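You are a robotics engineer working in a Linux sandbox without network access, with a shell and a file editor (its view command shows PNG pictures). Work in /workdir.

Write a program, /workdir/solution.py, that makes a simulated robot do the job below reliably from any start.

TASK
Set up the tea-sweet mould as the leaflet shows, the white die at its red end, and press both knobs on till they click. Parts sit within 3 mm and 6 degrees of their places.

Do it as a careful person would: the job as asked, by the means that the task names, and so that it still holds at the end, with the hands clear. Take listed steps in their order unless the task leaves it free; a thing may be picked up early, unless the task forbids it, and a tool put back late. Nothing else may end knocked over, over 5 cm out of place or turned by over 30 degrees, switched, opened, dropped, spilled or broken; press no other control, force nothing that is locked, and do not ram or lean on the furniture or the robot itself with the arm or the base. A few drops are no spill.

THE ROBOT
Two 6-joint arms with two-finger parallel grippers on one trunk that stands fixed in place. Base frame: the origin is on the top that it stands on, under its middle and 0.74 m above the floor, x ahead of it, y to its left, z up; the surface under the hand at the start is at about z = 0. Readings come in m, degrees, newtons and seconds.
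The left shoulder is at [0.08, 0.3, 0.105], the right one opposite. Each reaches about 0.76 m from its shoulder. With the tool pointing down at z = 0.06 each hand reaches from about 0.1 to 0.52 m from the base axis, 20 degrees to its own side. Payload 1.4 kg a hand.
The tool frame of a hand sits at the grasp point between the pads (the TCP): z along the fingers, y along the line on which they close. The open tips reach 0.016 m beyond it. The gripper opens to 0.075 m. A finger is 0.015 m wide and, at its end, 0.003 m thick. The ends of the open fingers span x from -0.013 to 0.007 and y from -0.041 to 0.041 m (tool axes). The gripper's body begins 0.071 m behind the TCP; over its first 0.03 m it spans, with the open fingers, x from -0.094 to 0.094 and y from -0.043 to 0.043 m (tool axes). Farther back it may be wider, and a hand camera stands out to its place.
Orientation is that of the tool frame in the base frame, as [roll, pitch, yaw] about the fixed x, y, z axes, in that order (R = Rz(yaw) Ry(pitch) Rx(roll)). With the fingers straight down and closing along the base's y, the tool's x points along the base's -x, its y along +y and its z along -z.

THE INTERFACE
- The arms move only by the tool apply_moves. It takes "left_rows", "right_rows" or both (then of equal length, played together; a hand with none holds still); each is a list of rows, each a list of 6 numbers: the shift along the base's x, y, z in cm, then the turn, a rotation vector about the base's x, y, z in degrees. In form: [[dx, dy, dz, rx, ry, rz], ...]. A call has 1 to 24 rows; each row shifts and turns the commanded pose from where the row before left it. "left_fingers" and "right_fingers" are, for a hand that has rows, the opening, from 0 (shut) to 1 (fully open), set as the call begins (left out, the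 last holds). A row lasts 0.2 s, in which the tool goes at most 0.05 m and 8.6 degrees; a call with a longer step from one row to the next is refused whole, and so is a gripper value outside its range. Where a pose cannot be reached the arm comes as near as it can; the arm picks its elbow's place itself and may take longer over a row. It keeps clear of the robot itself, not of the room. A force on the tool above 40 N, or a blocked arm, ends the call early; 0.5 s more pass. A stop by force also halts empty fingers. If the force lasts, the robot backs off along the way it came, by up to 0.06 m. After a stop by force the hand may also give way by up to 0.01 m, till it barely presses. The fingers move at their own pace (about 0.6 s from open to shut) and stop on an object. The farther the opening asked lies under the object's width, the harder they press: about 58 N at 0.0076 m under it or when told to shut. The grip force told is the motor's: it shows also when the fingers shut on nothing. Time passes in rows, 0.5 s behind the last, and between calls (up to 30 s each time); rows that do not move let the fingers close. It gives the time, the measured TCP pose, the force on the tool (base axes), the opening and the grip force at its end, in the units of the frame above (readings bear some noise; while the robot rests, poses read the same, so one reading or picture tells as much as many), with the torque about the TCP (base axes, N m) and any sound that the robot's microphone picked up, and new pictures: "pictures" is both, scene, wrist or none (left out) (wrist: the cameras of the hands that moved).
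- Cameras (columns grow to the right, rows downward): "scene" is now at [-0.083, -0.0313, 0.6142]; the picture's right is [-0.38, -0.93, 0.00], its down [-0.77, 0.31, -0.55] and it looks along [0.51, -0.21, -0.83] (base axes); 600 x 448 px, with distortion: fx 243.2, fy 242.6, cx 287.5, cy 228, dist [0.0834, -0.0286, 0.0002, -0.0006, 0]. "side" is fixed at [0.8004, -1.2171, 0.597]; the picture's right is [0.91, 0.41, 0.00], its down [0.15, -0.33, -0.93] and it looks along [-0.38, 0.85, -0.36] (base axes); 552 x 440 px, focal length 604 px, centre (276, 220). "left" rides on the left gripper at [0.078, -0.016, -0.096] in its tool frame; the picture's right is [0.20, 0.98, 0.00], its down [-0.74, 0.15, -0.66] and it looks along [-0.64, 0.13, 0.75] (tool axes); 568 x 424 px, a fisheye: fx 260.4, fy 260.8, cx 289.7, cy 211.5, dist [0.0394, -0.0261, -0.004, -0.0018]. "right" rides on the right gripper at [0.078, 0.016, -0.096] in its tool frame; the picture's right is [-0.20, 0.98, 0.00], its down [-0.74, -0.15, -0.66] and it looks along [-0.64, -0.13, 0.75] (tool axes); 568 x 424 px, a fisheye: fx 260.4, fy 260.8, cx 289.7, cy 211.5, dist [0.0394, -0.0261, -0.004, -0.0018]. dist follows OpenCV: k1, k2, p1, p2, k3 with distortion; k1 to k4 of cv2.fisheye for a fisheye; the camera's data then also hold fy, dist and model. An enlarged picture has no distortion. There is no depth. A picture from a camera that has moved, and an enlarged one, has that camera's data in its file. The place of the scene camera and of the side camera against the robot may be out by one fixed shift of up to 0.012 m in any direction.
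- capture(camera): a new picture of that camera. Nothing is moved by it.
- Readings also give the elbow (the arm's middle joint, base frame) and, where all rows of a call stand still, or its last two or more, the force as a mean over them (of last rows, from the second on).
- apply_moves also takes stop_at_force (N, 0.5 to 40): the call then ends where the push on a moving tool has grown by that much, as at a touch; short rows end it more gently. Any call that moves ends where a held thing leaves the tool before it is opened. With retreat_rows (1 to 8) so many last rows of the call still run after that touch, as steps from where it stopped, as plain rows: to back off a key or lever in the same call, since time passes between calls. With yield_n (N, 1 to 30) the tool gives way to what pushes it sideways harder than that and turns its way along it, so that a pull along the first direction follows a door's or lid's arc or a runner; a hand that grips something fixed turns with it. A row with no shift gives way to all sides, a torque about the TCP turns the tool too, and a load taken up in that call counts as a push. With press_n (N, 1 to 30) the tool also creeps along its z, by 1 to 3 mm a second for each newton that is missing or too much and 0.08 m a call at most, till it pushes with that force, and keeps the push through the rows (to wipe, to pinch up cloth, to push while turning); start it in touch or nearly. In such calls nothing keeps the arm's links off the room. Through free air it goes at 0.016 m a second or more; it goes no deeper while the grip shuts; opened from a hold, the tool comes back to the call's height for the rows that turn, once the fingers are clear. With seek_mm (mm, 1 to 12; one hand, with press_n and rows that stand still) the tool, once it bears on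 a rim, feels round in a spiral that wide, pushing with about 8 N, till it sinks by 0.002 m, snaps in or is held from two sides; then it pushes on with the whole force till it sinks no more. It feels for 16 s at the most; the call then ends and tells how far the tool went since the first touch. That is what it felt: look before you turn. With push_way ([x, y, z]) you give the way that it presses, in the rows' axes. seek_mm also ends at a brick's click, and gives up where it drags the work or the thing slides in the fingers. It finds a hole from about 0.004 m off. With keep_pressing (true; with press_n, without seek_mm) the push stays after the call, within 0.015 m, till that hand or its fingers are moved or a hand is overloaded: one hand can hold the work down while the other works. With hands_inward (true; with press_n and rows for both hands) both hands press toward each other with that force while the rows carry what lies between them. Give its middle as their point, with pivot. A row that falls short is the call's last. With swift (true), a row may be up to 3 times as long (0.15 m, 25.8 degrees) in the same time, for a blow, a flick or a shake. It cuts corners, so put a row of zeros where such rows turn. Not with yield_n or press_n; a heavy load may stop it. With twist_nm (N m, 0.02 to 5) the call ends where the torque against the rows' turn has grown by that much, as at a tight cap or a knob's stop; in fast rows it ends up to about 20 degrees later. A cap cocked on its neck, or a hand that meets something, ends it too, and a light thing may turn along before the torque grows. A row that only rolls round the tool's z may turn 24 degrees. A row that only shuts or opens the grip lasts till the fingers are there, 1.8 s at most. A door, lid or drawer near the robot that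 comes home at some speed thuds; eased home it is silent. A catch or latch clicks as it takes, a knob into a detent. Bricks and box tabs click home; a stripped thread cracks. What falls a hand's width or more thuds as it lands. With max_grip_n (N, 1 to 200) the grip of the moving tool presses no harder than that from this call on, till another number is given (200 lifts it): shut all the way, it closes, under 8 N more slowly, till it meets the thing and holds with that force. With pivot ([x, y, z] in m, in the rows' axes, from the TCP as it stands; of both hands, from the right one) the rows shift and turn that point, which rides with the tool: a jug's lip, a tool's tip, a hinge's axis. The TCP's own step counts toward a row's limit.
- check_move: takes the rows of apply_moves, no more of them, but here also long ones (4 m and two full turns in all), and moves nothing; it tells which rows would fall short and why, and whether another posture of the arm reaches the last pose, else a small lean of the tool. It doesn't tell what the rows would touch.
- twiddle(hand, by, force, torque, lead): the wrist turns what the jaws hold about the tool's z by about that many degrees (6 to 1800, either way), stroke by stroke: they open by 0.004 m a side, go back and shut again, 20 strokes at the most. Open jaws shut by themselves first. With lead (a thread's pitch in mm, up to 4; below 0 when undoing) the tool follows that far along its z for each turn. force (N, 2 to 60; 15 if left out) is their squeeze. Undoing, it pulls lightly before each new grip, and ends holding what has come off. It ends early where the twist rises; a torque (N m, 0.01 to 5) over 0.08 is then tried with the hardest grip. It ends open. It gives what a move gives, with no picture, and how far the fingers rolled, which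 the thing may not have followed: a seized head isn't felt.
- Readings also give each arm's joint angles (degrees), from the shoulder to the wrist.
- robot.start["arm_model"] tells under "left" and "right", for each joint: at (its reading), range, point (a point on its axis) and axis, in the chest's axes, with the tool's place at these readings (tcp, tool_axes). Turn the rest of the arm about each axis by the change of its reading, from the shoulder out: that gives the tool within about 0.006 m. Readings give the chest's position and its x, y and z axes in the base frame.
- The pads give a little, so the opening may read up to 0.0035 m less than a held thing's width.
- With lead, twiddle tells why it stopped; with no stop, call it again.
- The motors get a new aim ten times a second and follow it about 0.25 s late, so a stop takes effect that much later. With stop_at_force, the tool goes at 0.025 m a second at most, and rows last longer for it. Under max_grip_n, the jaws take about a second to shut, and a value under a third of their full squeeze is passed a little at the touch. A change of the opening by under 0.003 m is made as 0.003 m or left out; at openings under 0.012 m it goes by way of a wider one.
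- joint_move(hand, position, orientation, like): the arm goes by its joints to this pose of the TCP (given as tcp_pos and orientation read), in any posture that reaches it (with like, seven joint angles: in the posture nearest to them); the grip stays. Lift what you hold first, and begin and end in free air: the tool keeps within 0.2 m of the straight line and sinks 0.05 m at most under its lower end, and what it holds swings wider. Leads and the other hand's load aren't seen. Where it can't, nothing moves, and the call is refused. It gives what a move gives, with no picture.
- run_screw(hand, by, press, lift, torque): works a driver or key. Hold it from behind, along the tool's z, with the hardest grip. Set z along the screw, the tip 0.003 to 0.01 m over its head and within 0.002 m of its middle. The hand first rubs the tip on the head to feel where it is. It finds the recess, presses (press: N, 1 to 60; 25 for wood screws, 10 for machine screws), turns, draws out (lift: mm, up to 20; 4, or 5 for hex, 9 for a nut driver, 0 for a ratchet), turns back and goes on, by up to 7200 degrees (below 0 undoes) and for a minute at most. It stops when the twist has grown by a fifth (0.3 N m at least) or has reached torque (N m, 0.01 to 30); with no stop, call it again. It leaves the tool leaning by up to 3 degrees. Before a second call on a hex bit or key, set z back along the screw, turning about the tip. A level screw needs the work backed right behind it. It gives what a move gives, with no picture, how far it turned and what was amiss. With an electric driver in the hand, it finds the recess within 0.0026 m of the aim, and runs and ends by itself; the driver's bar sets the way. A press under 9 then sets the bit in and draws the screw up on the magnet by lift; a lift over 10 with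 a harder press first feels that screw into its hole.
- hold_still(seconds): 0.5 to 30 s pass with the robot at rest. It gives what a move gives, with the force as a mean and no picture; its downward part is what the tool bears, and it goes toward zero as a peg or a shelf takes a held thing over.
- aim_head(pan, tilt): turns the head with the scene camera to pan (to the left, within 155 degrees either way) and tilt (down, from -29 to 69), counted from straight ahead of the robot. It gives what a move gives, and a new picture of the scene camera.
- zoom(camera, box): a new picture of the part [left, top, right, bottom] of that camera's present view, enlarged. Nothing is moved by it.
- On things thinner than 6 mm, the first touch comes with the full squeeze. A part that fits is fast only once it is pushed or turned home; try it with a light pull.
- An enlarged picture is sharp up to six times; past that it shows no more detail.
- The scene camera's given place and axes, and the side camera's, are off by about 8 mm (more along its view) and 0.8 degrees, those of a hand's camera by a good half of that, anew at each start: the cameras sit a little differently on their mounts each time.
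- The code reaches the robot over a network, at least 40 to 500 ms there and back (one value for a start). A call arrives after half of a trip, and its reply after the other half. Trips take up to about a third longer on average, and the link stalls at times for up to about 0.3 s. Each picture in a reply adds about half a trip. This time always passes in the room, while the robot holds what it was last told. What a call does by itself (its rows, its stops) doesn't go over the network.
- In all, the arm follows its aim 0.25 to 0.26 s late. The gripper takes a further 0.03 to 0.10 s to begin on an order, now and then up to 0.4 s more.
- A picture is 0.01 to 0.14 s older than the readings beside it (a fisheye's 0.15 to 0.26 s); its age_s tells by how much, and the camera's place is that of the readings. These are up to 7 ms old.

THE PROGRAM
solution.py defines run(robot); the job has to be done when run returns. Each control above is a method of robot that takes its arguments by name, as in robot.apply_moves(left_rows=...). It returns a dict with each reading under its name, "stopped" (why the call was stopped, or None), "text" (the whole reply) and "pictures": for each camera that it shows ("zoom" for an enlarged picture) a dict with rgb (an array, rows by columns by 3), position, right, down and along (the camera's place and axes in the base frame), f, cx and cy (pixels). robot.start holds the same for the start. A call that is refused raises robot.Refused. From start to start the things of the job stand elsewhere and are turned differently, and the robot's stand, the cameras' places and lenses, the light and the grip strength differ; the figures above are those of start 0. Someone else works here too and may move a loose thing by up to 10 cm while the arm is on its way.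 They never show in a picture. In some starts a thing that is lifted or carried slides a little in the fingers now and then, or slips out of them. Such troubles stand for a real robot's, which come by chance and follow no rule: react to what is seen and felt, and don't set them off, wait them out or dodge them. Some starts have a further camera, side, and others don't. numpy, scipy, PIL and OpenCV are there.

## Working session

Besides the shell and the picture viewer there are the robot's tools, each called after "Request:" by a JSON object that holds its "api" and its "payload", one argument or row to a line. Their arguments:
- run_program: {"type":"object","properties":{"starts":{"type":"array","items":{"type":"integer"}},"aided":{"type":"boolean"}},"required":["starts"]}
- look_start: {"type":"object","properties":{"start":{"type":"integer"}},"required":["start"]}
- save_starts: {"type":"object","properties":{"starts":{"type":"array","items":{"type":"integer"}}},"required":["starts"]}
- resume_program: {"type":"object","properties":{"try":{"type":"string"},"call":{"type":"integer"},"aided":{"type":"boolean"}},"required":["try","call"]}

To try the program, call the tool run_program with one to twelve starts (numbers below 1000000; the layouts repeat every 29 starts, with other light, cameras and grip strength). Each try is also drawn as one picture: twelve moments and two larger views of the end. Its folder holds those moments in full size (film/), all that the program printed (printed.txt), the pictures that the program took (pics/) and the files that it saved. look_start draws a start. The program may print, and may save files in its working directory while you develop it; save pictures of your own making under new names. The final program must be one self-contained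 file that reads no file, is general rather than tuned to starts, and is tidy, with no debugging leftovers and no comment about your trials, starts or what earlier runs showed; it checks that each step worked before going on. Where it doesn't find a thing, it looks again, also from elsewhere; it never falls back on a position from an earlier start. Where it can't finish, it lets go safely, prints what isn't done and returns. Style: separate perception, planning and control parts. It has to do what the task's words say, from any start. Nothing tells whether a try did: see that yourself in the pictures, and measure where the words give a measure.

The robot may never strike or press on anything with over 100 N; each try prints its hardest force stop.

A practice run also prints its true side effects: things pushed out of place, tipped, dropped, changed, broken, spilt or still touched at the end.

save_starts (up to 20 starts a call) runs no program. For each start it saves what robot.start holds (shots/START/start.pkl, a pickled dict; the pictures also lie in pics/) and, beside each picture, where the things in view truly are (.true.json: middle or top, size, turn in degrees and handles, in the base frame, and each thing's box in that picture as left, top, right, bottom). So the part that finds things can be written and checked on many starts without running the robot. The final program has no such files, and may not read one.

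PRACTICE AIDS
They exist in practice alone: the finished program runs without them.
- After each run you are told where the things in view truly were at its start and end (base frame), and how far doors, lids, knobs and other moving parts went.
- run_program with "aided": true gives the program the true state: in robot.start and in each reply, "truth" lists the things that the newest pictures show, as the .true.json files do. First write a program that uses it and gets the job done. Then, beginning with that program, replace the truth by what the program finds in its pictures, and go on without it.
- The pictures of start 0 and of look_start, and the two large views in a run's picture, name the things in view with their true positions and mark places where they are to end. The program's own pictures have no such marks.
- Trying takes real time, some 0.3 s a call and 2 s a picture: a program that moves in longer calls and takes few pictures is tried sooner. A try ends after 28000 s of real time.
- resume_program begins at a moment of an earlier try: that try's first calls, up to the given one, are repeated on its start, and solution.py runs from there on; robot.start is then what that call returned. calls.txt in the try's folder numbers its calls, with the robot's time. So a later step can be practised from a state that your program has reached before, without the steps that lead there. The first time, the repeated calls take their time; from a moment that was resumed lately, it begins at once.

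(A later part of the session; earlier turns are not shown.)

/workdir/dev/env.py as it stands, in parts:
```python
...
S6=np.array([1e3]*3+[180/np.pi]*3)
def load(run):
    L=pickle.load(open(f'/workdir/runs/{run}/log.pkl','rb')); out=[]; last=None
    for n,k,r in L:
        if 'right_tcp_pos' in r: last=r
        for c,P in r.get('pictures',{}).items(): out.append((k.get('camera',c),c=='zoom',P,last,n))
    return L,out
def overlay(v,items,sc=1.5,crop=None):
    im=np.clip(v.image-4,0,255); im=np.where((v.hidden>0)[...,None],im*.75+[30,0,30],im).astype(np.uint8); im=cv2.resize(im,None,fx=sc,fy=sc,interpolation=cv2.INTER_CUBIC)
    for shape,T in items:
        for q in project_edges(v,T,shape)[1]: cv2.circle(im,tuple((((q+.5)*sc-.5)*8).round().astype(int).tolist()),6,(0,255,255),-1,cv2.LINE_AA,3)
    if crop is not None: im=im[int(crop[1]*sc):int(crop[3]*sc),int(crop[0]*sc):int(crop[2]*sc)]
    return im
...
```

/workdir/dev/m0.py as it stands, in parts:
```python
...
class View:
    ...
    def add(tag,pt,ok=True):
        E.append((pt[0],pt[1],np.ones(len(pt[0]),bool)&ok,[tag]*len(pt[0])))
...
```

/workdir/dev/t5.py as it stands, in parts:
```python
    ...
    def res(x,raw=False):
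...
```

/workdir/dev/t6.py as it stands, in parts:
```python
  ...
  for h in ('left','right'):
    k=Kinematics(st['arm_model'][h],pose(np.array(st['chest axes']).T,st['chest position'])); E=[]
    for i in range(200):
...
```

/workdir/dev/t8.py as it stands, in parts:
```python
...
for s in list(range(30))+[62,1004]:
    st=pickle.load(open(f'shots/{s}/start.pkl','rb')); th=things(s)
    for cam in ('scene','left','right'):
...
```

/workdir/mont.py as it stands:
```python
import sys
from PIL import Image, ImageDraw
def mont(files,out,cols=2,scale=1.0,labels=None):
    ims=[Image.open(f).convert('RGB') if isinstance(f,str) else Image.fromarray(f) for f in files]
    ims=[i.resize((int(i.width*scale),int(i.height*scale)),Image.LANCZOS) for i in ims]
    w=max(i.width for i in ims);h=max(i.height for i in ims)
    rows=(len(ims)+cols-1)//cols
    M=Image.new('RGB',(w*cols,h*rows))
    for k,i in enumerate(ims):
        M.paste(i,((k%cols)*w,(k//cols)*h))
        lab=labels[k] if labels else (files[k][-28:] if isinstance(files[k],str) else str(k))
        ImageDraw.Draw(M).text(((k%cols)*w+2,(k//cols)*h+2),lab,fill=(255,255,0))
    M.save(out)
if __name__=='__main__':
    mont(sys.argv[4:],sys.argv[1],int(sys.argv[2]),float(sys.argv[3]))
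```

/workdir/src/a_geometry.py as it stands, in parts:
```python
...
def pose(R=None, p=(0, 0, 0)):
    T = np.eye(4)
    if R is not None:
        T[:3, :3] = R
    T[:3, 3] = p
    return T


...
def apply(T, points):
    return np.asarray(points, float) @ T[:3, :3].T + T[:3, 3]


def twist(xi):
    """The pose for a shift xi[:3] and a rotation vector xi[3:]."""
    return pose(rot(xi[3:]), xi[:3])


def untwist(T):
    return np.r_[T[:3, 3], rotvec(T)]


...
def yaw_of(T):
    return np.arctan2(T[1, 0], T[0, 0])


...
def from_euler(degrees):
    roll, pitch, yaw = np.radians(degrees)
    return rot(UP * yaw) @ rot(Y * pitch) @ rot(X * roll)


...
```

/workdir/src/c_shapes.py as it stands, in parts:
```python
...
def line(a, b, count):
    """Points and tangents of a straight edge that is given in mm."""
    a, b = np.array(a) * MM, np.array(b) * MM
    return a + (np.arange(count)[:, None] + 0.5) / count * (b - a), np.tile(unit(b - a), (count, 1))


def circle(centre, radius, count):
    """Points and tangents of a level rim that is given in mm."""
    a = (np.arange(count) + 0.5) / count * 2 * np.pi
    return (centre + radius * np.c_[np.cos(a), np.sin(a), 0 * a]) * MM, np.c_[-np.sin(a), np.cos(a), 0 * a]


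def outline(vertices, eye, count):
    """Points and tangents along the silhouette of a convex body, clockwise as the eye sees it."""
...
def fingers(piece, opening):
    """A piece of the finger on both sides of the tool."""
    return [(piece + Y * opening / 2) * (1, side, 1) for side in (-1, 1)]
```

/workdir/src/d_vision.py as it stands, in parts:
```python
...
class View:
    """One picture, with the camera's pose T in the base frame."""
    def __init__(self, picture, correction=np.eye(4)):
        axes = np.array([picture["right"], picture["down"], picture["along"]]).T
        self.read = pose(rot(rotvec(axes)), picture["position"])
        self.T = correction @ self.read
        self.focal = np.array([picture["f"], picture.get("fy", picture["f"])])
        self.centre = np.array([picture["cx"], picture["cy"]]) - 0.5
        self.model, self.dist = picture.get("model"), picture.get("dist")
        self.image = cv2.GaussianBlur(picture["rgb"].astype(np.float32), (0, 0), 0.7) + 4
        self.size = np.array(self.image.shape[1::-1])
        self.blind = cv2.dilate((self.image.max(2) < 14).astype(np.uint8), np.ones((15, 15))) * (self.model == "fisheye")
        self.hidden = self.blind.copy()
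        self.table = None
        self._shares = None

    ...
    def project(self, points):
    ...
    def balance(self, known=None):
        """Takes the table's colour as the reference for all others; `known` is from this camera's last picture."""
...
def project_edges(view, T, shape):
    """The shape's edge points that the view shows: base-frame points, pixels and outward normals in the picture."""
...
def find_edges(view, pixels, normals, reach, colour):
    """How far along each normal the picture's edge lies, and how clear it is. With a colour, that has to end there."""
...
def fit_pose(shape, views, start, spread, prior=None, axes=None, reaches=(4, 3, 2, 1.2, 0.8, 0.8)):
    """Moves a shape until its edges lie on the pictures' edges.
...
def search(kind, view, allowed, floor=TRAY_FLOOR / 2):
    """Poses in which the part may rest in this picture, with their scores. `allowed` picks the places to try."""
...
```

View /workdir/runs/006_start0/pics/003_scene.png

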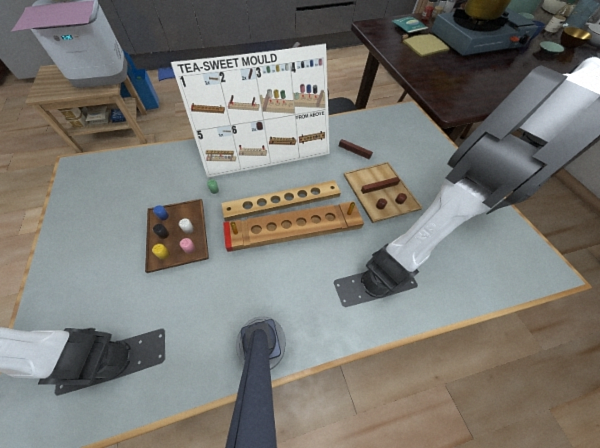

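View /workdir/runs/006_start0/pics/008_right.png

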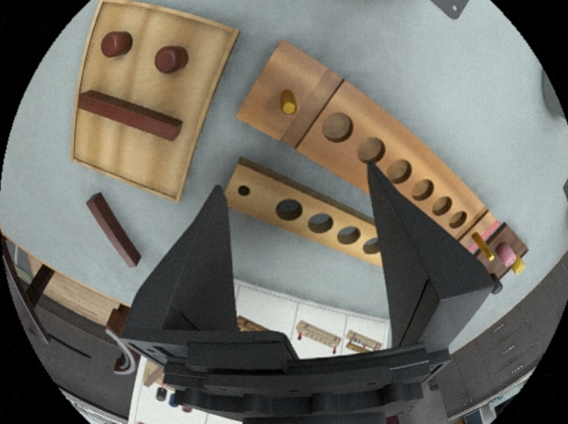

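```bash
cd /workdir && cat > dev/u1.py <<'E'
exec(open('/workdir/dev/env.py').read())
ims=[]
allowed=lambda p:(p[:,0]>0.03)&(p[:,0]<.9)&(abs(p[:,1])<.7)
for run in ('006_start0','006_start3','006_start12'):
    L,pics=load(run); truth=L[0][2]['truth']
    v=View(pics[4][2]); tb=v.balance(); z=View(pics[5][2]); z.balance(tb)
    items=[]
    for kind in [MOULD,BOARD,LEAFLET,STICK,KNOB]+DIES:
        t=time.time(); f=search(kind,v,allowed,0 if kind in (MOULD,BOARD,LEAFLET) else TRAY_FLOOR/2)
        print(kind.name,f'{time.time()-t:.2f}s',[(round(s,2),*(T[:2,3]*1e3).round().tolist(),round(yaw_of(T)/DEG),round(T[2,2])) for s,T in f[:5]])
        items+=[(kind,T) for s,T in f[:2 if kind in(STICK,KNOB) else 1]]
    print([(t['name'][:8],t['centre'][:2],t['yaw']) for t in truth if t['centre'][2]>0])
    ims+=[overlay(v,items,2,(100,30,480,300))]
mont(ims,'v/a.png',2,1)
E
python dev/u1.py
```

```text
mould 0.14s [(np.float64(0.73), 280.0, -140.0, 84, 1), (np.float64(0.51), 270.0, -250.0, 84, 1)]
board 0.39s [(np.float64(0.67), 380.0, -120.0, 92, 1), (np.float64(0.58), 400.0, -370.0, 96, 1), (np.float64(0.57), 380.0, -40.0, 92, 1), (np.float64(0.43), 490.0, 560.0, 0, 1), (np.float64(0.41), 410.0, -510.0, 92, 1)]
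leaflet 0.66s [(np.float64(0.61), 530.0, -110.0, -96, 1), (np.float64(0.35), 710.0, -400.0, -20, 1)]
stick 0.25s [(np.float64(0.58), 356.0, -448.0, 96, 1), (np.float64(0.53), 544.0, -432.0, 30, 0), (np.float64(0.52), 536.0, -436.0, 30, 1), (np.float64(0.52), 360.0, -456.0, 96, 0), (np.float64(0.51), 356.0, -416.0, 96, 1)]
knob 0.07s [(np.float64(0.63), 288.0, -483.0, 120, 0), (np.float64(0.59), 288.0, -411.0, 135, 0), (np.float64(0.56), 288.0, -477.0, 0, 1), (np.float64(0.55), 354.0, -402.0, 165, 0), (np.float64(0.55), 504.0, -459.0, 120, 0)]
white die 0.17s [(np.float64(0.71), 354.0, 159.0, 0, 1), (np.float64(0.69), 357.0, 162.0, 105, 0), (np.float64(0.39), 843.0, -435.0, 0, 1), (np.float64(0.38), 807.0, -426.0, 0, 1), (np.float64(0.38), 900.0, -288.0, 120, 0)]
yellow die 0.04s [(np.float64(0.89), 288.0, 225.0, 0, 1), (np.float64(0.89), 291.0, 228.0, 120, 0), (np.float64(0.42), 285.0, -321.0, 0, 1), (np.float64(0.42), 291.0, -318.0, 30, 0), (np.float64(0.41), 309.0, 24.0, 0, 1)]
green die 0.02s [(np.float64(0.83), 483.0, 72.0, 0, 1), (np.float64(0.73), 489.0, 72.0, 90, 0)]
pink die 0.02s [(np.float64(0.85), 288.0, 159.0, 0, 1), (np.float64(0.81), 291.0, 162.0, 120, 0)]
blue die 0.02s [(np.float64(0.91), 420.0, 228.0, 0, 1), (np.float64(0.85), 429.0, 231.0, 105, 0), (np.float64(0.36), 900.0, 372.0, 0, 1)]
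black die 0.25s [(np.float64(0.57), 351.0, 225.0, 0, 1), (np.float64(0.53), 354.0, 228.0, 120, 0), (np.float64(0.42), 321.0, -678.0, 120, 0), (np.float64(0.4), 777.0, -516.0, 105, 0), (np.float64(0.4), 126.0, -330.0, 15, 0)]
[('sweet mo', [0.27, -0.15], -94.0), ('rest sti', [0.519, -0.445], -50.0), ('rest sti', [0.339, -0.449], 2.0), ('white fl', [0.337, 0.134], -91.0), ('yellow f', [0.276, 0.199], -91.0), ('green fl', [0.467, 0.05], -44.0), ('pink flo', [0.275, 0.135], -91.0), ('blue flo', [0.4, 0.197], -91.0), ('black fl', [0.338, 0.198], -91.0), ('six-hole', [0.37, -0.143], -90.0), ('wooden k', [0.273, -0.42], -88.0), ('wooden k', [0.275, -0.484], -88.0), ('fittings', [0.329, -0.449], -88.0), ('die tray', [0.337, 0.166], -91.0)]
mould 0.12s [(np.float64(0.75), 370.0, -210.0, 136, 1), (np.float64(0.49), 450.0, -290.0, 136, 1)]
board 0.31s [(np.float64(0.77), 450.0, -140.0, 132, 1), (np.float64(0.66), 400.0, -80.0, 132, 1), (np.float64(0.49), 590.0, -280.0, 140, 1), (np.float64(0.4), 660.0, -330.0, 132, 1), (np.float64(0.3), 410.0, 520.0, 12, 1)]
leaflet 1.08s [(np.float64(0.53), 540.0, -50.0, -44, 1), (np.float64(0.38), 850.0, 140.0, 116, 1)]
stick 0.14s [(np.float64(0.51), 636.0, -216.0, 138, 1), (np.float64(0.49), 636.0, -212.0, 138, 0), (np.float64(0.47), 640.0, -380.0, 138, 1), (np.float64(0.46), 620.0, -200.0, 126, 1), (np.float64(0.42), 636.0, -372.0, 138, 0)]
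knob 0.06s [(np.float64(0.54), 600.0, -444.0, 150, 0), (np.float64(0.52), 606.0, -186.0, 60, 0), (np.float64(0.51), 654.0, -237.0, 60, 0), (np.float64(0.49), 660.0, -237.0, 0, 1), (np.float64(0.47), 354.0, -507.0, 135, 0)]
white die 0.26s [(np.float64(0.67), 225.0, 36.0, 0, 1), (np.float64(0.62), 228.0, 33.0, 120, 0), (np.float64(0.4), 267.0, -672.0, 135, 0), (np.float64(0.38), 642.0, 246.0, 120, 0), (np.float64(0.37), 267.0, -654.0, 0, 1)]
yellow die 0.03s [(np.float64(0.94), 138.0, 39.0, 0, 1), (np.float64(0.72), 135.0, 36.0, 135, 0), (np.float64(0.46), 510.0, -330.0, 90, 0), (np.float64(0.43), 513.0, -333.0, 0, 1), (np.float64(0.37), 264.0, -99.0, 0, 1)]
green die 0.02s [(np.float64(0.87), 375.0, 42.0, 0, 1), (np.float64(0.81), 381.0, 42.0, 105, 0)]
pink die 0.02s [(np.float64(0.78), 183.0, -9.0, 0, 1), (np.float64(0.66), 186.0, -9.0, 105, 0)]
blue die 0.02s [(np.float64(0.91), 342.0, 129.0, 0, 1), (np.float64(0.83), 348.0, 129.0, 105, 0)]
black die 0.21s [(np.float64(0.63), 186.0, 87.0, 0, 1), (np.float64(0.52), 183.0, 90.0, 15, 0), (np.float64(0.41), 30.0, -27.0, 0, 0), (np.float64(0.39), 78.0, 207.0, 0, 0), (np.float64(0.38), 42.0, -396.0, 60, 0)]
[('sweet mo', [0.358, -0.185], -44.0), ('rest sti', [0.628, -0.193], -136.0), ('rest sti', [0.618, -0.349], 42.0), ('white fl', [0.221, 0.048], -45.0), ('yellow f', [0.132, 0.049], -45.0), ('green fl', [0.372, 0.056], -142.0), ('pink flo', [0.177, 0.004], -45.0), ('blue flo', [0.339, 0.141], 132.0), ('black fl', [0.175, 0.093], -45.0), ('six-hole', [0.444, -0.12], -50.0), ('wooden k', [0.358, -0.487], -152.0), ('wooden k', [0.591, -0.416], -48.0), ('fittings', [0.611, -0.356], -48.0), ('tea-swee', [0.597, 0.05], -43.0), ('die tray', [0.198, 0.071], -45.0)]
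mould 0.12s [(np.float64(0.75), 270.0, -150.0, 92, 1), (np.float64(0.48), 270.0, -40.0, 92, 1)]
board 0.37s [(np.float64(0.75), 370.0, -150.0, 88, 1), (np.float64(0.59), 370.0, -70.0, 92, 1), (np.float64(0.47), 450.0, 520.0, 0, 1), (np.float64(0.44), 380.0, -360.0, 96, 1), (np.float64(0.42), 550.0, 520.0, 0, 1)]
leaflet 1.11s [(np.float64(0.68), 480.0, -120.0, -92, 1), (np.float64(0.46), 850.0, -100.0, 88, 1)]
stick 0.32s [(np.float64(0.61), 348.0, -448.0, 96, 1), (np.float64(0.6), 408.0, -448.0, 96, 1), (np.float64(0.59), 408.0, -444.0, 96, 0), (np.float64(0.55), 352.0, -456.0, 102, 0), (np.float64(0.51), 348.0, -472.0, 96, 1)]
knob 0.10s [(np.float64(0.64), 279.0, -486.0, 135, 0), (np.float64(0.63), 246.0, -393.0, 135, 0), (np.float64(0.57), 285.0, -489.0, 0, 1), (np.float64(0.56), 345.0, -405.0, 0, 0), (np.float64(0.56), 252.0, -396.0, 0, 1)]
white die 0.30s [(np.float64(0.66), 327.0, 126.0, 0, 1), (np.float64(0.64), 345.0, 132.0, 105, 0), (np.float64(0.41), 816.0, -270.0, 165, 0), (np.float64(0.38), 762.0, -414.0, 75, 0), (np.float64(0.37), 69.0, -423.0, 0, 1)]
yellow die 0.04s [(np.float64(0.95), 267.0, 192.0, 0, 1), (np.float64(0.94), 270.0, 195.0, 120, 0), (np.float64(0.43), 288.0, 21.0, 0, 1), (np.float64(0.4), 303.0, -324.0, 0, 1), (np.float64(0.39), 312.0, -318.0, 90, 0)]
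green die 0.02s [(np.float64(0.91), 423.0, 69.0, 0, 1), (np.float64(0.85), 429.0, 69.0, 105, 0), (np.float64(0.43), 837.0, -243.0, 75, 0), (np.float64(0.35), 828.0, -240.0, 0, 1)]
pink die 0.03s [(np.float64(0.88), 270.0, 129.0, 0, 1), (np.float64(0.75), 270.0, 129.0, 105, 0), (np.float64(0.52), 837.0, -333.0, 75, 0), (np.float64(0.47), 834.0, -333.0, 0, 1), (np.float64(0.34), 873.0, -345.0, 75, 0)]
blue die 0.05s [(np.float64(0.86), 501.0, 162.0, 0, 1), (np.float64(0.83), 504.0, 162.0, 105, 0), (np.float64(0.62), 864.0, 345.0, 90, 0), (np.float64(0.61), 846.0, 339.0, 0, 1), (np.float64(0.35), 843.0, -360.0, 45, 0)]
black die 0.24s [(np.float64(0.48), 336.0, 198.0, 15, 0), (np.float64(0.47), 339.0, 198.0, 0, 1), (np.float64(0.43), 744.0, -522.0, 105, 0), (np.float64(0.41), 729.0, -426.0, 90, 0), (np.float64(0.4), 723.0, -420.0, 0, 1)]
[('sweet mo', [0.285, -0.133], -88.0), ('rest sti', [0.402, -0.43], 3.0), ('rest sti', [0.347, -0.433], 3.0), ('white fl', [0.34, 0.128], -90.0), ('yellow f', [0.278, 0.192], -90.0), ('green fl', [0.438, 0.071], -55.0), ('pink flo', [0.278, 0.128], -90.0), ('blue flo', [0.519, 0.162], 56.0), ('black fl', [0.34, 0.192], -90.0), ('six-hole', [0.38, -0.144], -92.0), ('wooden k', [0.253, -0.378], 91.0), ('wooden k', [0.284, -0.468], -87.0), ('die tray', [0.34, 0.16], -90.0), ('fittings', [0.337, -0.433], -87.0), ('tea-swee', [0.599, -0.116], -92.0)]
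```

View /workdir/v/a.png

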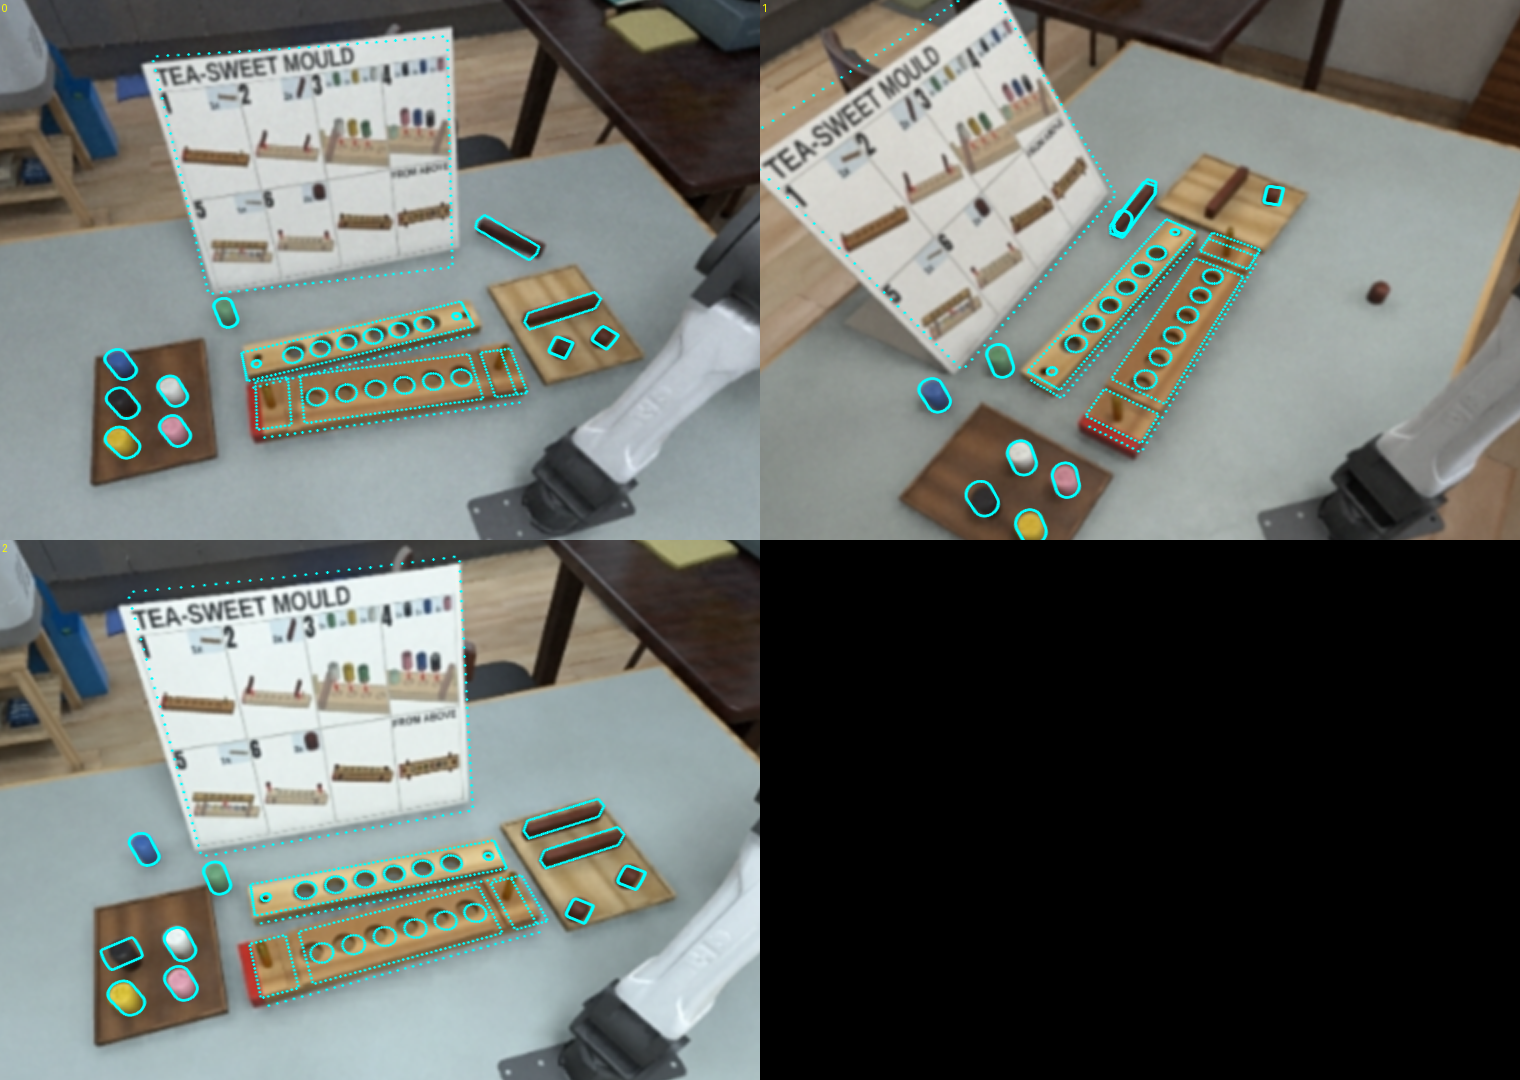

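```bash
cd /workdir && cat > dev/u2.py <<'E'
exec(open('/workdir/dev/env.py').read())
ims=[]
L,pics=load('007_start0')
for c,z,P,l,n in pics[-5::2]:
    v=View(P); tool=pose(from_euler(l['right_orientation']),l['right_tcp_pos']); w=l['right_gripper_width']
    im=cv2.resize(np.clip((P['rgb']/255.)**.6*255,0,255).astype(np.uint8),None,fx=3,fy=3,interpolation=cv2.INTER_CUBIC)
    for piece,col in ((FINGER_TIP,(255,0,0)),(FINGER_ROOT,(0,255,0)),(FINGER_SLIDE,(0,0,255))):
        for f in fingers(piece,w):
            for q in v.project(outline(apply(tool,f),v.eye,120)[0]): cv2.circle(im,tuple((((q+.5)*3-.5)*8).round().astype(int).tolist()),8,col,-1,cv2.LINE_AA,3)
    ims.append(im[450:1272,300:1600])
mont(ims[:2],'v/a.png',1,.9)
E
python dev/u2.py
```

```text
(no output)
```

View /workdir/v/a.png

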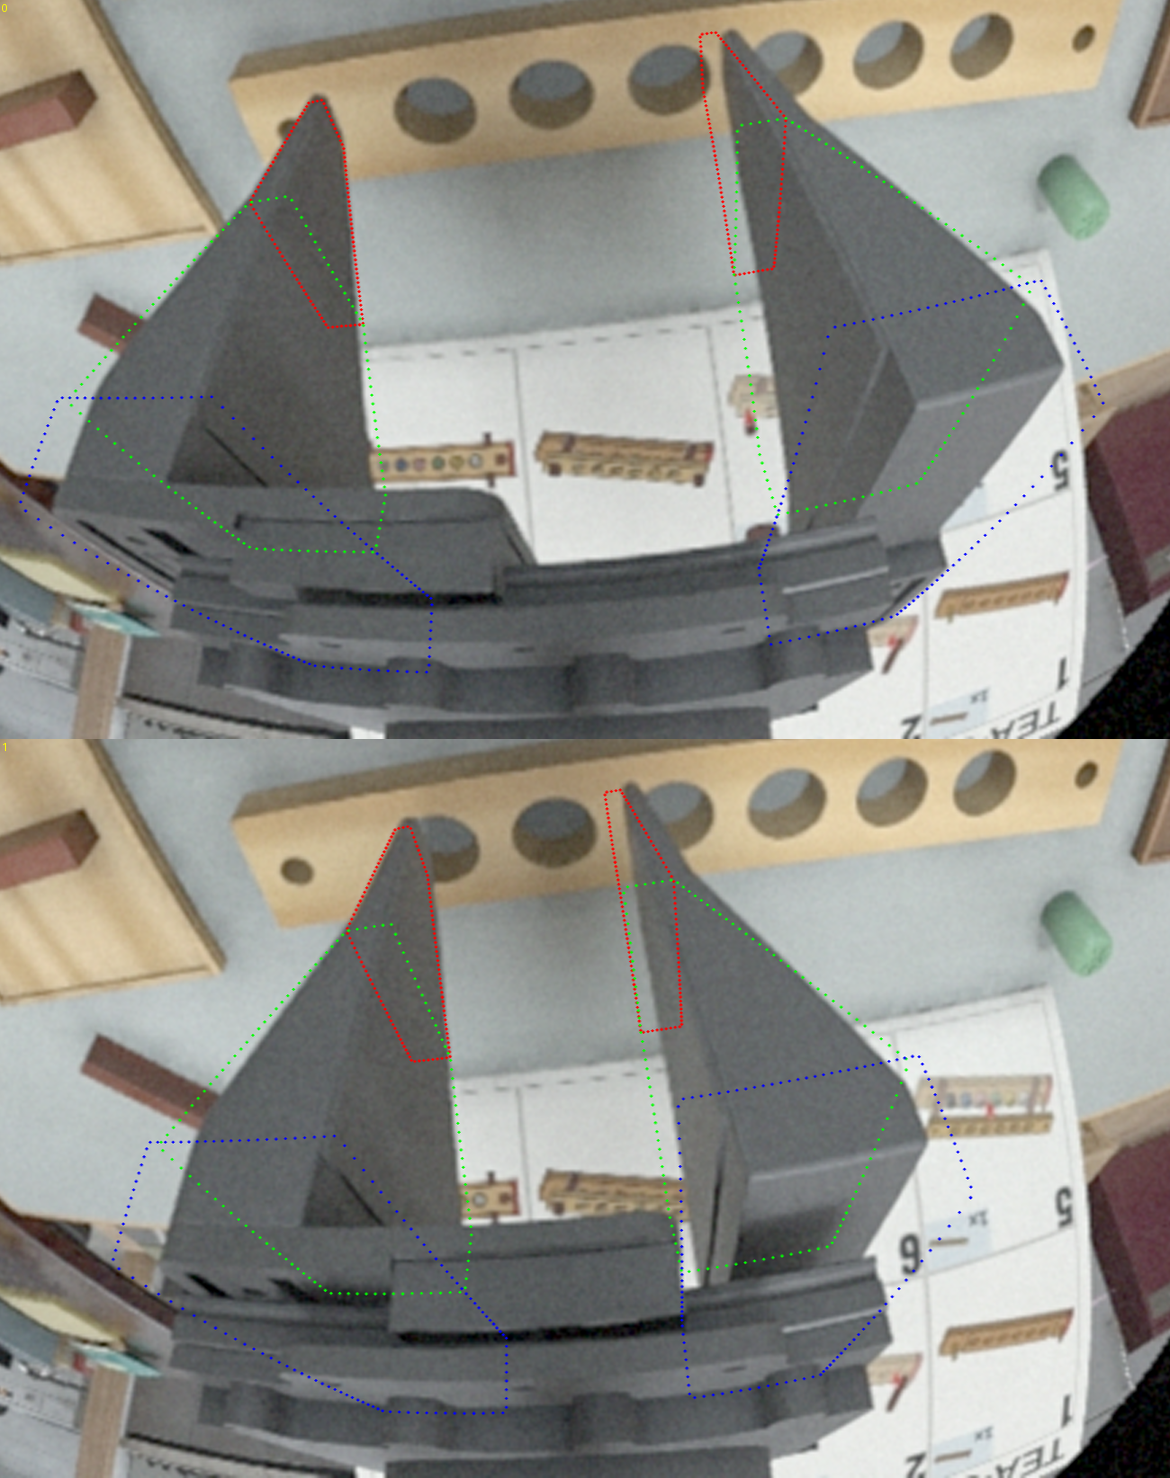

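```bash
cd /workdir && cat > dev/u3.py <<'E'
exec(open('/workdir/dev/env.py').read())
class Jaws:
    solid_colour=False
    def __init__(s,opening,P):
        s.P=P; s.w=opening/MM/2
    def edges(s,eye):
        a,b,c,d,e,f,g=s.P
        segs=[(a,b,3),(b,c,12),(c,d,10),(e,f,12),(f,g,8)]
        E=[line(np.add(p,(0,s.w,0))*(1,k,1),np.add(q,(0,s.w,0))*(1,k,1),n) for k in(-1,1) for p,q,n in segs]
        return tuple(map(np.vstack,zip(*E)))
P=[(7,0,16),(7,3,16),(7,8,-12),(7,19.5,-32),(-5.5,0,16),(-30,0,-12),(-48,.7,-32)]
offs=[];res=[];ims=[]
for s in list(range(30))+[62,1004]:
    st=pickle.load(open(f'shots/{s}/start.pkl','rb'))
    for h in ('left','right'):
        v=View(st['pictures'][h]); tool=pose(from_euler(st[h+'_orientation']),st[h+'_tcp_pos']); J=Jaws(st[h+'_gripper_width'],P)
        f=fit_pose(J,[v],tool,[4e-3,4e-3,6e-3]+[.5*DEG]*3,axes=v.T,reaches=(6,4,3,2,1.2,.8,.8))
        pts,pix,nrm=project_edges(v,f.T,J); m,c=find_edges(v,pix,nrm,2.5,None)
        offs.append(untwist(inv(tool)@f.T)*S6); 
        if len(m)==90: res.append(m*np.repeat([1,-1],45))
        if s<4: print(s,h,offs[-1],f.matched,f.shown); ims.append(overlay(v,[(J,f.T)],2,(120,140,480,330)))
offs=np.array(offs); res=np.array(res)
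for k in (0,1): print(offs[k::2].mean(0),offs[k::2].std(0)); print(np.median(res[k::2],0).reshape(2,-1).round(1)); 
print(res.std(0).round(1))
mont(ims[:4],'v/a.png',2,1)
E
python dev/u3.py
```

```text
0 left [-2.48 -0.45 -4.86 -0.22 -0.37  0.42] 51 90
0 right [ 4.65  1.91 -8.38 -0.04 -0.38 -0.33] 59 90
1 left [-3.81  1.93 -4.02 -0.06 -0.25 -0.17] 59 90
1 right [-6.04  3.48 -0.96  0.02 -0.51 -0.24] 57 90
2 left [-0.82 -5.75 -3.55  0.12 -0.35  0.1 ] 56 90
2 right [-8.74  1.98 -2.82  0.   -0.35 -0.27] 56 90
3 left [-4.33 -0.7  -1.41 -0.08 -0.36  0.06] 61 90
3 right [-4.05  4.12 -2.55  0.07 -0.32 -0.13] 63 90
[-1.23  0.25 -3.88 -0.05 -0.29  0.15] [3.12 2.58 3.95 0.18 0.16 0.23]
[[-2.6 -2.8 -1.7  0.1  0.1  0.1  0.1  0.1  0.1  0.1  0.2  0.2  0.2 -0.1 -0.8 -1.  -0.4  0.1  0.6  1.4  1.9  2.3  1.2 -0.2 -0.3  0.4  0.5  0.5  0.5  0.5  0.4  0.2 -0.  -0.2 -0.4 -0.6 -0.8 -1.  -1.1
  -1.1 -1.3 -1.4 -1.4 -1.4 -1.6]
 [-0.1 -2.8 -1.3 -0.  -0.  -0.  -0.  -0.  -0.  -0.  -0.   0.  -0.  -0.3 -1.  -1.1 -0.7 -0.3  0.1  0.5  0.9  1.3  1.7  2.1  2.5  1.1  1.2  1.1  1.1  1.2  1.1  0.8  0.6  0.4  0.2 -0.  -0.2 -0.4 -0.5
  -0.6 -0.8 -0.8 -0.9 -1.1 -1.1]]
[-0.62  0.25 -4.92  0.01 -0.27  0.02] [4.45 2.65 4.68 0.26 0.16 0.34]
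[[-2.  -2.7 -1.  -0.1 -0.  -0.  -0.  -0.   0.   0.   0.1  0.1 -0.  -0.2 -0.9 -1.  -0.6 -0.2  0.3  0.7  1.2  1.6  2.   2.1  2.3  0.8  0.9  0.9  1.   1.   0.9  0.7  0.5  0.3  0.1 -0.1 -0.3 -0.5 -0.5
  -0.6 -0.6 -0.8 -0.8 -1.  -1. ]
 [-0.4 -0.7 -1.3  0.  -0.   0.   0.   0.1  0.1  0.2  0.1  0.2  0.1 -0.2 -0.9 -1.1 -0.5  0.   0.6  1.   1.7  2.1  2.3 -0.1 -0.3  0.7  0.7  0.7  0.6  0.7  0.6  0.4  0.2 -0.  -0.3 -0.5 -0.7 -0.8 -1.
  -1.  -1.3 -1.4 -1.5 -1.5 -1.6]]
[1.8 1.4 0.9 0.1 0.3 0.3 0.3 0.3 0.1 0.2 0.3 0.1 0.2 0.3 0.5 0.4 0.5 0.6 0.5 0.6 0.8 1.1 1.6 1.8 1.8 0.4 0.4 0.4 0.4 0.5 0.3 0.3 0.3 0.3 0.5 0.4 0.4 0.5 0.5 0.7 0.5 0.5 0.6 0.7 0.7 2.2 2.3 0.9 0.4
 0.3 0.2 0.4 0.3 0.3 0.4 0.5 0.3 0.3 0.3 0.6 0.6 0.5 0.7 0.6 0.7 0.8 1.3 1.3 1.7 1.7 0.7 0.5 0.4 0.6 0.4 0.4 0.5 0.4 0.5 0.7 0.6 0.6 0.7 0.6 0.7 0.8 0.7 0.8 0.8 1.1]
```

```bash
cd /workdir && cat > dev/u3.py <<'E'
exec(open('/workdir/dev/env.py').read())
from scipy.sparse import lil_matrix
N=(12,10,12,8)
class Jaws:
    solid_colour=False
    def __init__(s,opening,P):
        s.P=P; s.w=opening/MM/2
    def edges(s,eye):
        E=[line(np.add(p,(0,s.w,0))*(1,k,1),np.add(q,(0,s.w,0))*(1,k,1),n) for k in(-1,1) for (p,q),n in zip(s.P,N)]
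        return tuple(map(np.vstack,zip(*E)))
P0=np.array([[(7,3.3,14),(7,7.4,-9)],[(7,9.5,-14),(7,19.5,-34)],[(-7,0,14),(-28,0,-10)],[(-32,0,-14),(-48,.7,-32)]],float); P=P0.copy()
V=[]
for s in list(range(30))+[62,1004]:
    st=pickle.load(open(f'shots/{s}/start.pkl','rb'))
    for h in ('left','right'):
        v=View(st['pictures'][h]); tool=pose(from_euler(st[h+'_orientation']),st[h+'_tcp_pos']); v.T=inv(tool)@v.T; V.append((v,st[h+'_gripper_width']))
SP=np.array([3e-3,3e-3,5e-3]+[.45*DEG]*3)
for it in range(6):
    H=np.zeros((16,16)); g=np.zeros(16); offs=[]; res=[]; ms=[]
    for v,w in V:
        J=Jaws(w,P); f=fit_pose(J,[v],np.eye(4),SP,axes=v.T,reaches=(6,4,3,2,1.2,.8,.8)); pts,pix,nrm=project_edges(v,f.T,J)
        if len(pts)!=2*sum(N): continue
        m,c=find_edges(v,pix,nrm,2.5,None); x=untwist(inv(v.T)@f.T@v.T); offs.append(untwist(inv(v.T)@inv(f.T)@v.T)*S6); res.append(m*np.repeat([1,-1],sum(N))); ms.append(f.matched)
        def pr(P,x): return (v.project(apply(v.T@twist(x)@inv(v.T),Jaws(w,P).edges(0)[0]))*nrm).sum(1)
        b=pr(P,x); A=np.array([(pr(P,x+d)-b)/1e-6 for d in np.eye(6)*1e-6]).T
        B=np.array([(pr(P+np.dstack([d.reshape(4,2,2),np.zeros((4,2))]),x)-b)/1e-3 for d in np.eye(16)*1e-3]).T
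        W=c/(1+(m/.7)**2)/.6**2; Haa=A.T*W@A+np.diag(SP**-2); ga=A.T*W@m-x/SP**2; Hab=A.T*W@B
        H+=B.T*W@B-Hab.T@np.linalg.solve(Haa,Hab); g+=B.T*W@m-Hab.T@np.linalg.solve(Haa,ga)
    d=np.linalg.solve(H+np.eye(16)/3**2,g-(P-P0)[...,:2].ravel()/3**2); P[...,:2]+=d.reshape(4,2,2); offs=np.array(offs)
    print(it,offs.mean(0),offs.std(0),np.min(ms),np.median(ms))
print(P.round(1).tolist()); print(np.median(res,0).reshape(2,-1).round(1)); print(offs[[0,1,6,7,24,25]])
E
python dev/u3.py; python dev/t5.py | head -6
```

```text
0 [-0.24 -4.13  3.19 -0.12  0.02 -0.01] [2.42 2.54 4.89 0.17 0.14 0.19] 37 57.0
1 [-0.11  0.9  -0.85  0.23  0.04  0.04] [2.34 2.64 4.8  0.29 0.18 0.24] 46 84.0
2 [-0.1  -0.02  0.28  0.02  0.04  0.05] [2.3  2.68 4.82 0.26 0.18 0.25] 47 84.0
3 [-0.11 -0.02  0.27  0.01  0.04  0.05] [2.29 2.67 4.76 0.27 0.18 0.25] 46 84.0
4 [-0.13 -0.05  0.39  0.01  0.04  0.05] [2.31 2.66 4.67 0.26 0.18 0.25] 46 84.0
5 [-0.13 -0.04  0.32  0.01  0.04  0.05] [2.31 2.67 4.71 0.26 0.18 0.25] 44 84.0
[[[6.1, 2.2, 14.0], [6.1, 6.3, -9.0]], [[6.3, 7.5, -14.0], [6.4, 15.8, -34.0]], [[-5.5, -0.6, 14.0], [-27.2, 0.1, -10.0]], [[-30.5, 0.4, -14.0], [-46.9, 1.6, -32.0]]]
[[ 0.1  0.   0.   0.   0.   0.   0.   0.   0.   0.   0.   0.1  0.   0.   0.   0.   0.   0.  -0.   0.  -0.  -0.  -0.3 -0.2 -0.1  0.   0.1  0.2  0.3  0.1  0.  -0.1 -0.2 -0.3 -0.  -0.  -0.  -0.  -0.
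  -0.   0.  -0. ]
 [ 0.  -0.1 -0.  -0.  -0.  -0.  -0.  -0.  -0.  -0.  -0.  -0.  -0.   0.  -0.  -0.   0.   0.  -0.  -0.  -0.   0.  -0.2 -0.1 -0.   0.1  0.2  0.3  0.3  0.2  0.1 -0.  -0.1 -0.3  0.   0.   0.  -0.  -0.
   0.   0.   0. ]]
[[ 0.73 -0.52  0.42  0.47  0.09 -0.  ]
 [-0.92  2.11  7.4   0.17 -0.09 -0.59]
 [ 1.72 -0.61 -3.87 -0.12 -0.12  0.1 ]
 [-4.96 -0.65 -2.38 -0.1   0.21  0.47]
 [-1.56 -0.74  0.5  -0.48  0.14  0.  ]
 [ 0.74 -1.24  5.3   0.07  0.03 -0.07]]
0 006_start0 r dq [-0.74  0.85  0.25  0.84  0.99 -0.98] cam [-0.76  2.12  3.51] [ 0.14 -0.19 -0.15] flex [ 0.  0.  0. -0.  0. -0.] rms [1.03 1.3  0.27 0.2  0.25 0.23]
0 006_start0 l dq [ 1.63 -0.48  1.84 -3.77  0.42 -0.56] cam [ 0.51 -0.47 -4.02] [ 0.54 -0.13 -0.1 ] flex [0. 0. 0. 0. 0. 0.] rms [0.95 0.51 0.53 0.15 0.19 0.24]
0 006_start3 r dq [-0.11 -0.97  2.76 -6.4  -0.37  4.41] cam [-3.74  2.34 -8.4 ] [-0.24  0.17  0.55] flex [ 0.  0. -0.  0.  0.  0.] rms [0.91 1.14 0.88 0.22 0.23 0.19]
0 006_start3 l dq [ 0.68 -0.96  1.15 -4.49  1.47  0.52] cam [ 0.77 -1.61 -5.96] [ 0.14 -0.16 -0.21] flex [0. 0. 0. 0. 0. 0.] rms [0.95 0.62 0.57 0.13 0.18 0.11]
0 006_start12 r dq [-0.2   1.48  0.37  0.61  1.34 -1.56] cam [ 0.7   0.23 -0.71] [ 0.15  0.05 -0.07] flex [-0. -0. -0. -0. -0. -0.] rms [1.13 1.87 0.68 0.21 0.25 0.2 ]
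0 006_start12 l dq [ 0.75 -0.11  1.49 -2.11  0.08  2.96] cam [-0.91 -0.67 -2.68] [-0.28  0.03  0.  ] flex [0. 0. 0. 0. 0. 0.] rms [0.64 0.43 0.4  0.13 0.22 0.18]
```

```bash
cd /workdir && cat runs/007_start0/printed.txt | cut -c1-200; python - <<'E'
import sys; sys.path.insert(0,'dev')
from env import *
L,o=load('006_start0')
print(o[5][2]['rgb'].shape,{k:v for k,v in o[5][2].items() if k!='rgb'}); print(o[8][2]['rgb'].shape,{k:v for k,v in o[8][2].items() if k!='rgb'}); print(repr(o[8][2]['position'].tolist()),o[8][2]['along'].tolist())
m=L[0][2]['arm_model']['right']; print({k:np.array(v).tolist() for k,v in m.items()})
L,o=load('007_start0'); print(L[-1][2]['text']); print(L[-1][2].keys())
E
head -c 1500 runs/007_start0/calls.txt
```

```text
ref [ -10.66639053  -20.75736314  110.83934232   75.46999732  105.08984497
 -134.71262539]
plain [-0.03 -0.    0.3  -0.    0.21 -0.05 -0.89 -1.14 -1.13] [0.26 0.53 0.49 0.3  0.03 0.39 1.8  1.33 2.71]
d1 [ 0.05 -0.01  0.16  0.01 -0.02 -0.11 -0.76 -0.09 -0.56] [0.08 0.17 0.12 0.09 0.07 0.09 0.61 0.42 0.58]
d2 [ 0.06 -0.03  0.15  0.08 -0.05 -0.04 -1.07  0.04 -0.35] [0.07 0.14 0.15 0.1  0.05 0.15 0.91 0.34 0.48]
d3 [-0.06  0.27 -0.24  0.2  -0.03 -0.17  0.34 -0.2  -0.08] [0.06 0.11 0.12 0.09 0.09 0.15 0.65 0.45 0.33]
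d4 [-0.15  0.24 -0.3   0.17  0.04 -0.35  0.86 -0.81  0.18] [0.08 0.11 0.15 0.11 0.07 0.18 0.53 0.44 0.36]
lag 1 [-0.17 -0.5  -0.13 -0.18  0.01 -0.76]
lag -1 [ 0.23  0.88 -0.82  0.54  0.55  0.13]
lag 1 [-0.42 -0.59  0.45 -0.37 -0.31 -0.92]
lag -1 [ 0.35  0.86 -0.66  0.31  0.58 -0.05]
(447, 600, 3) {'position': array([-0.08, -0.02,  0.61]), 'right': array([-0.26, -0.97,  0.  ]), 'down': array([-0.82,  0.22, -0.53]), 'along': array([ 0.51, -0.14, -0.85]), 'f': 814.0, 'cx': 298.0, 'cy': 256.3, 'age_s': 0.043}
(568, 568, 3) {'position': array([ 0.22, -0.33,  0.26]), 'right': array([-0.45,  0.89,  0.04]), 'down': array([0.72, 0.34, 0.6 ]), 'along': array([ 0.52,  0.3 , -0.8 ]), 'f': 323.9, 'cx': 299.2, 'cy': 477.5, 'age_s': 0.186}
[0.2169, -0.3335, 0.2577] [0.5233, 0.3029, -0.7966]
{'at': [-39.9, 5.91, 0.0, 99.92, 74.46, 90.23, -39.65], 'range': [[-148.0, 173.0], [-88.0, 118.0], [0.0, 0.0], [2.0, 175.0], [-88.0, 88.0], [2.0, 178.0], [-118.0, 118.0]], 'point': [[0.06, -0.3, -0.0409], [0.0754, -0.3128, 0.0], [0.0754, -0.3128, 0.0], [0.0962, -0.3302, 0.2626], [0.2896, -0.4919, 0.2535], [0.3196, -0.5171, 0.1793], [0.2891, -0.4917, 0.1442]], 'axis': [[0.0, 0.0, 1.0], [0.6415, 0.7672, 0.0], [0.0, 0.0, 0.0], [0.6415, 0.7672, 0.0], [0.6415, 0.7672, 0.0], [-0.7671, 0.6415, 0.005], [-0.0064, 0.0002, -1.0]], 'slides': [False, False, False, False, False, False, False], 'tcp': [0.2442, -0.4915, 0.0135], 'tool_axes': [[-1.0, 0.0044, 0.0064], [0.0044, 1.0, 0.0002], [-0.0064, 0.0002, -1.0]]}
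t: 237.8
left_tcp_pos: [0.3917, 0.2948, 0.1138]
left_orientation: [-179.6, -2.1, -180.0]
left_contact_force: [0.2, 0.3, -0.2]
left_mean force: [-0.07, 0.09, 0.05]
left_torque: [-0.02, 0.02, -0.01]
left_gripper_width: 0.0749
left_gripper_force: 0.1
left_joint angles: [0.6, 25.2, 0.0, 76.6, 80.3, 89.5, 0.6]
left_elbow: [0.193, 0.2991, 0.3441]
right_tcp_pos: [0.3027, -0.2054, 0.1293]
right_orientation: [178.2, 0.9, -179.9]
right_contact_force: [2.1, 1.1, 0.7]
right_mean force: [2.56, 1.17, 0.79]
right_torque: [-0.05, 0.0, -0.03]
right_gripper_width: 0.0
right_gripper_force: 45.0
right_joint angles: [17.5, 5.1, 0.0, 98.2, 75.3, 88.5, 17.4]
right_elbow: [0.101, -0.2867, 0.3679]
right joints allow a turn about the tool's z of: [100.0, -140.0]
chest position: [0.0, -0.0, 0.105]
chest axes: [[1.0, 0.0, 0.0], [0.0, 1.0, 0.0], [0.0, 0.0, 1.0]]
head pan, tilt: [-22.1, 56.4]
dict_keys(['stopped', 'text', 't', 'left_tcp_pos', 'left_orientation', 'left_contact_force', 'left_mean force', 'left_torque', 'left_gripper_width', 'left_gripper_force', 'left_joint angles', 'left_elbow', 'right_tcp_pos', 'right_orientation', 'right_contact_force', 'right_mean force', 'right_torque', 'right_gripper_width', 'right_gripper_force', 'right_joint angles', 'right_elbow', "right joints allow a turn about the tool's z of", 'chest position', 'chest axes', 'head pan, tilt', 'pictures'])
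1 1.1 s joint_move
2 1.2 s zoom
3 2.6 s joint_move
4 2.7 s zoom
5 4.2 s joint_move
6 5.5 s apply_moves
7 6.7 s apply_moves
8 7.9 s apply_moves
9 9.1 s apply_moves
10 10.4 s apply_moves
11 11.6 s apply_moves
12 12.8 s apply_moves
13 14.0 s apply_moves
14 15.2 s apply_moves
15 16.5 s apply_moves
16 21.7 s apply_moves
17 26.9 s apply_moves
18 32.2 s apply_moves
19 37.4 s apply_moves
20 42.6 s apply_moves
21 47.8 s apply_moves
22 53.1 s apply_moves
23 58.3 s apply_moves
24 63.5 s apply_moves
25 68.8 s apply_moves
26 74.0 s apply_moves
27 79.2 s apply_moves
28 84.4 s apply_moves
29 89.7 s apply_moves
30 94.9 s apply_moves
31 100.2 s apply_moves
32 105.4 s apply_moves
33 110.6 s apply_moves
34 115.8 s apply_moves
35 121.0 s apply_moves
36 126.3 s apply_moves
37 131.5 s apply_moves
38 136.7 s apply_moves
39 142.0 s apply_moves
40 147.2 s apply_moves
41 152.4 s apply_moves
42 157.6 s apply_moves
43 162.9 s apply_moves
44 168.1 s apply_moves
45 173.3 s apply_moves
46 178.5 s apply_moves
47 183.8 s apply_moves
48 189.0 s apply_moves
49 194.2 s apply_moves
50 199.4 s apply_moves
51 204.6 s apply_moves
52 209.9 s apply_moves
53 215.1 s apply_moves
54 220.3 s apply_moves
55 225.6 s apply_moves
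56 226.6 s apply_moves
57 227.6 s apply_moves
58 228.6 s apply_moves
59 229.7 s apply_moves
60 231.1 s apply_moves
61 232.8 s apply_moves
62 234.4 s apply_moves
63 236.1 s apply_moves
64 237.8 s apply_moves
```

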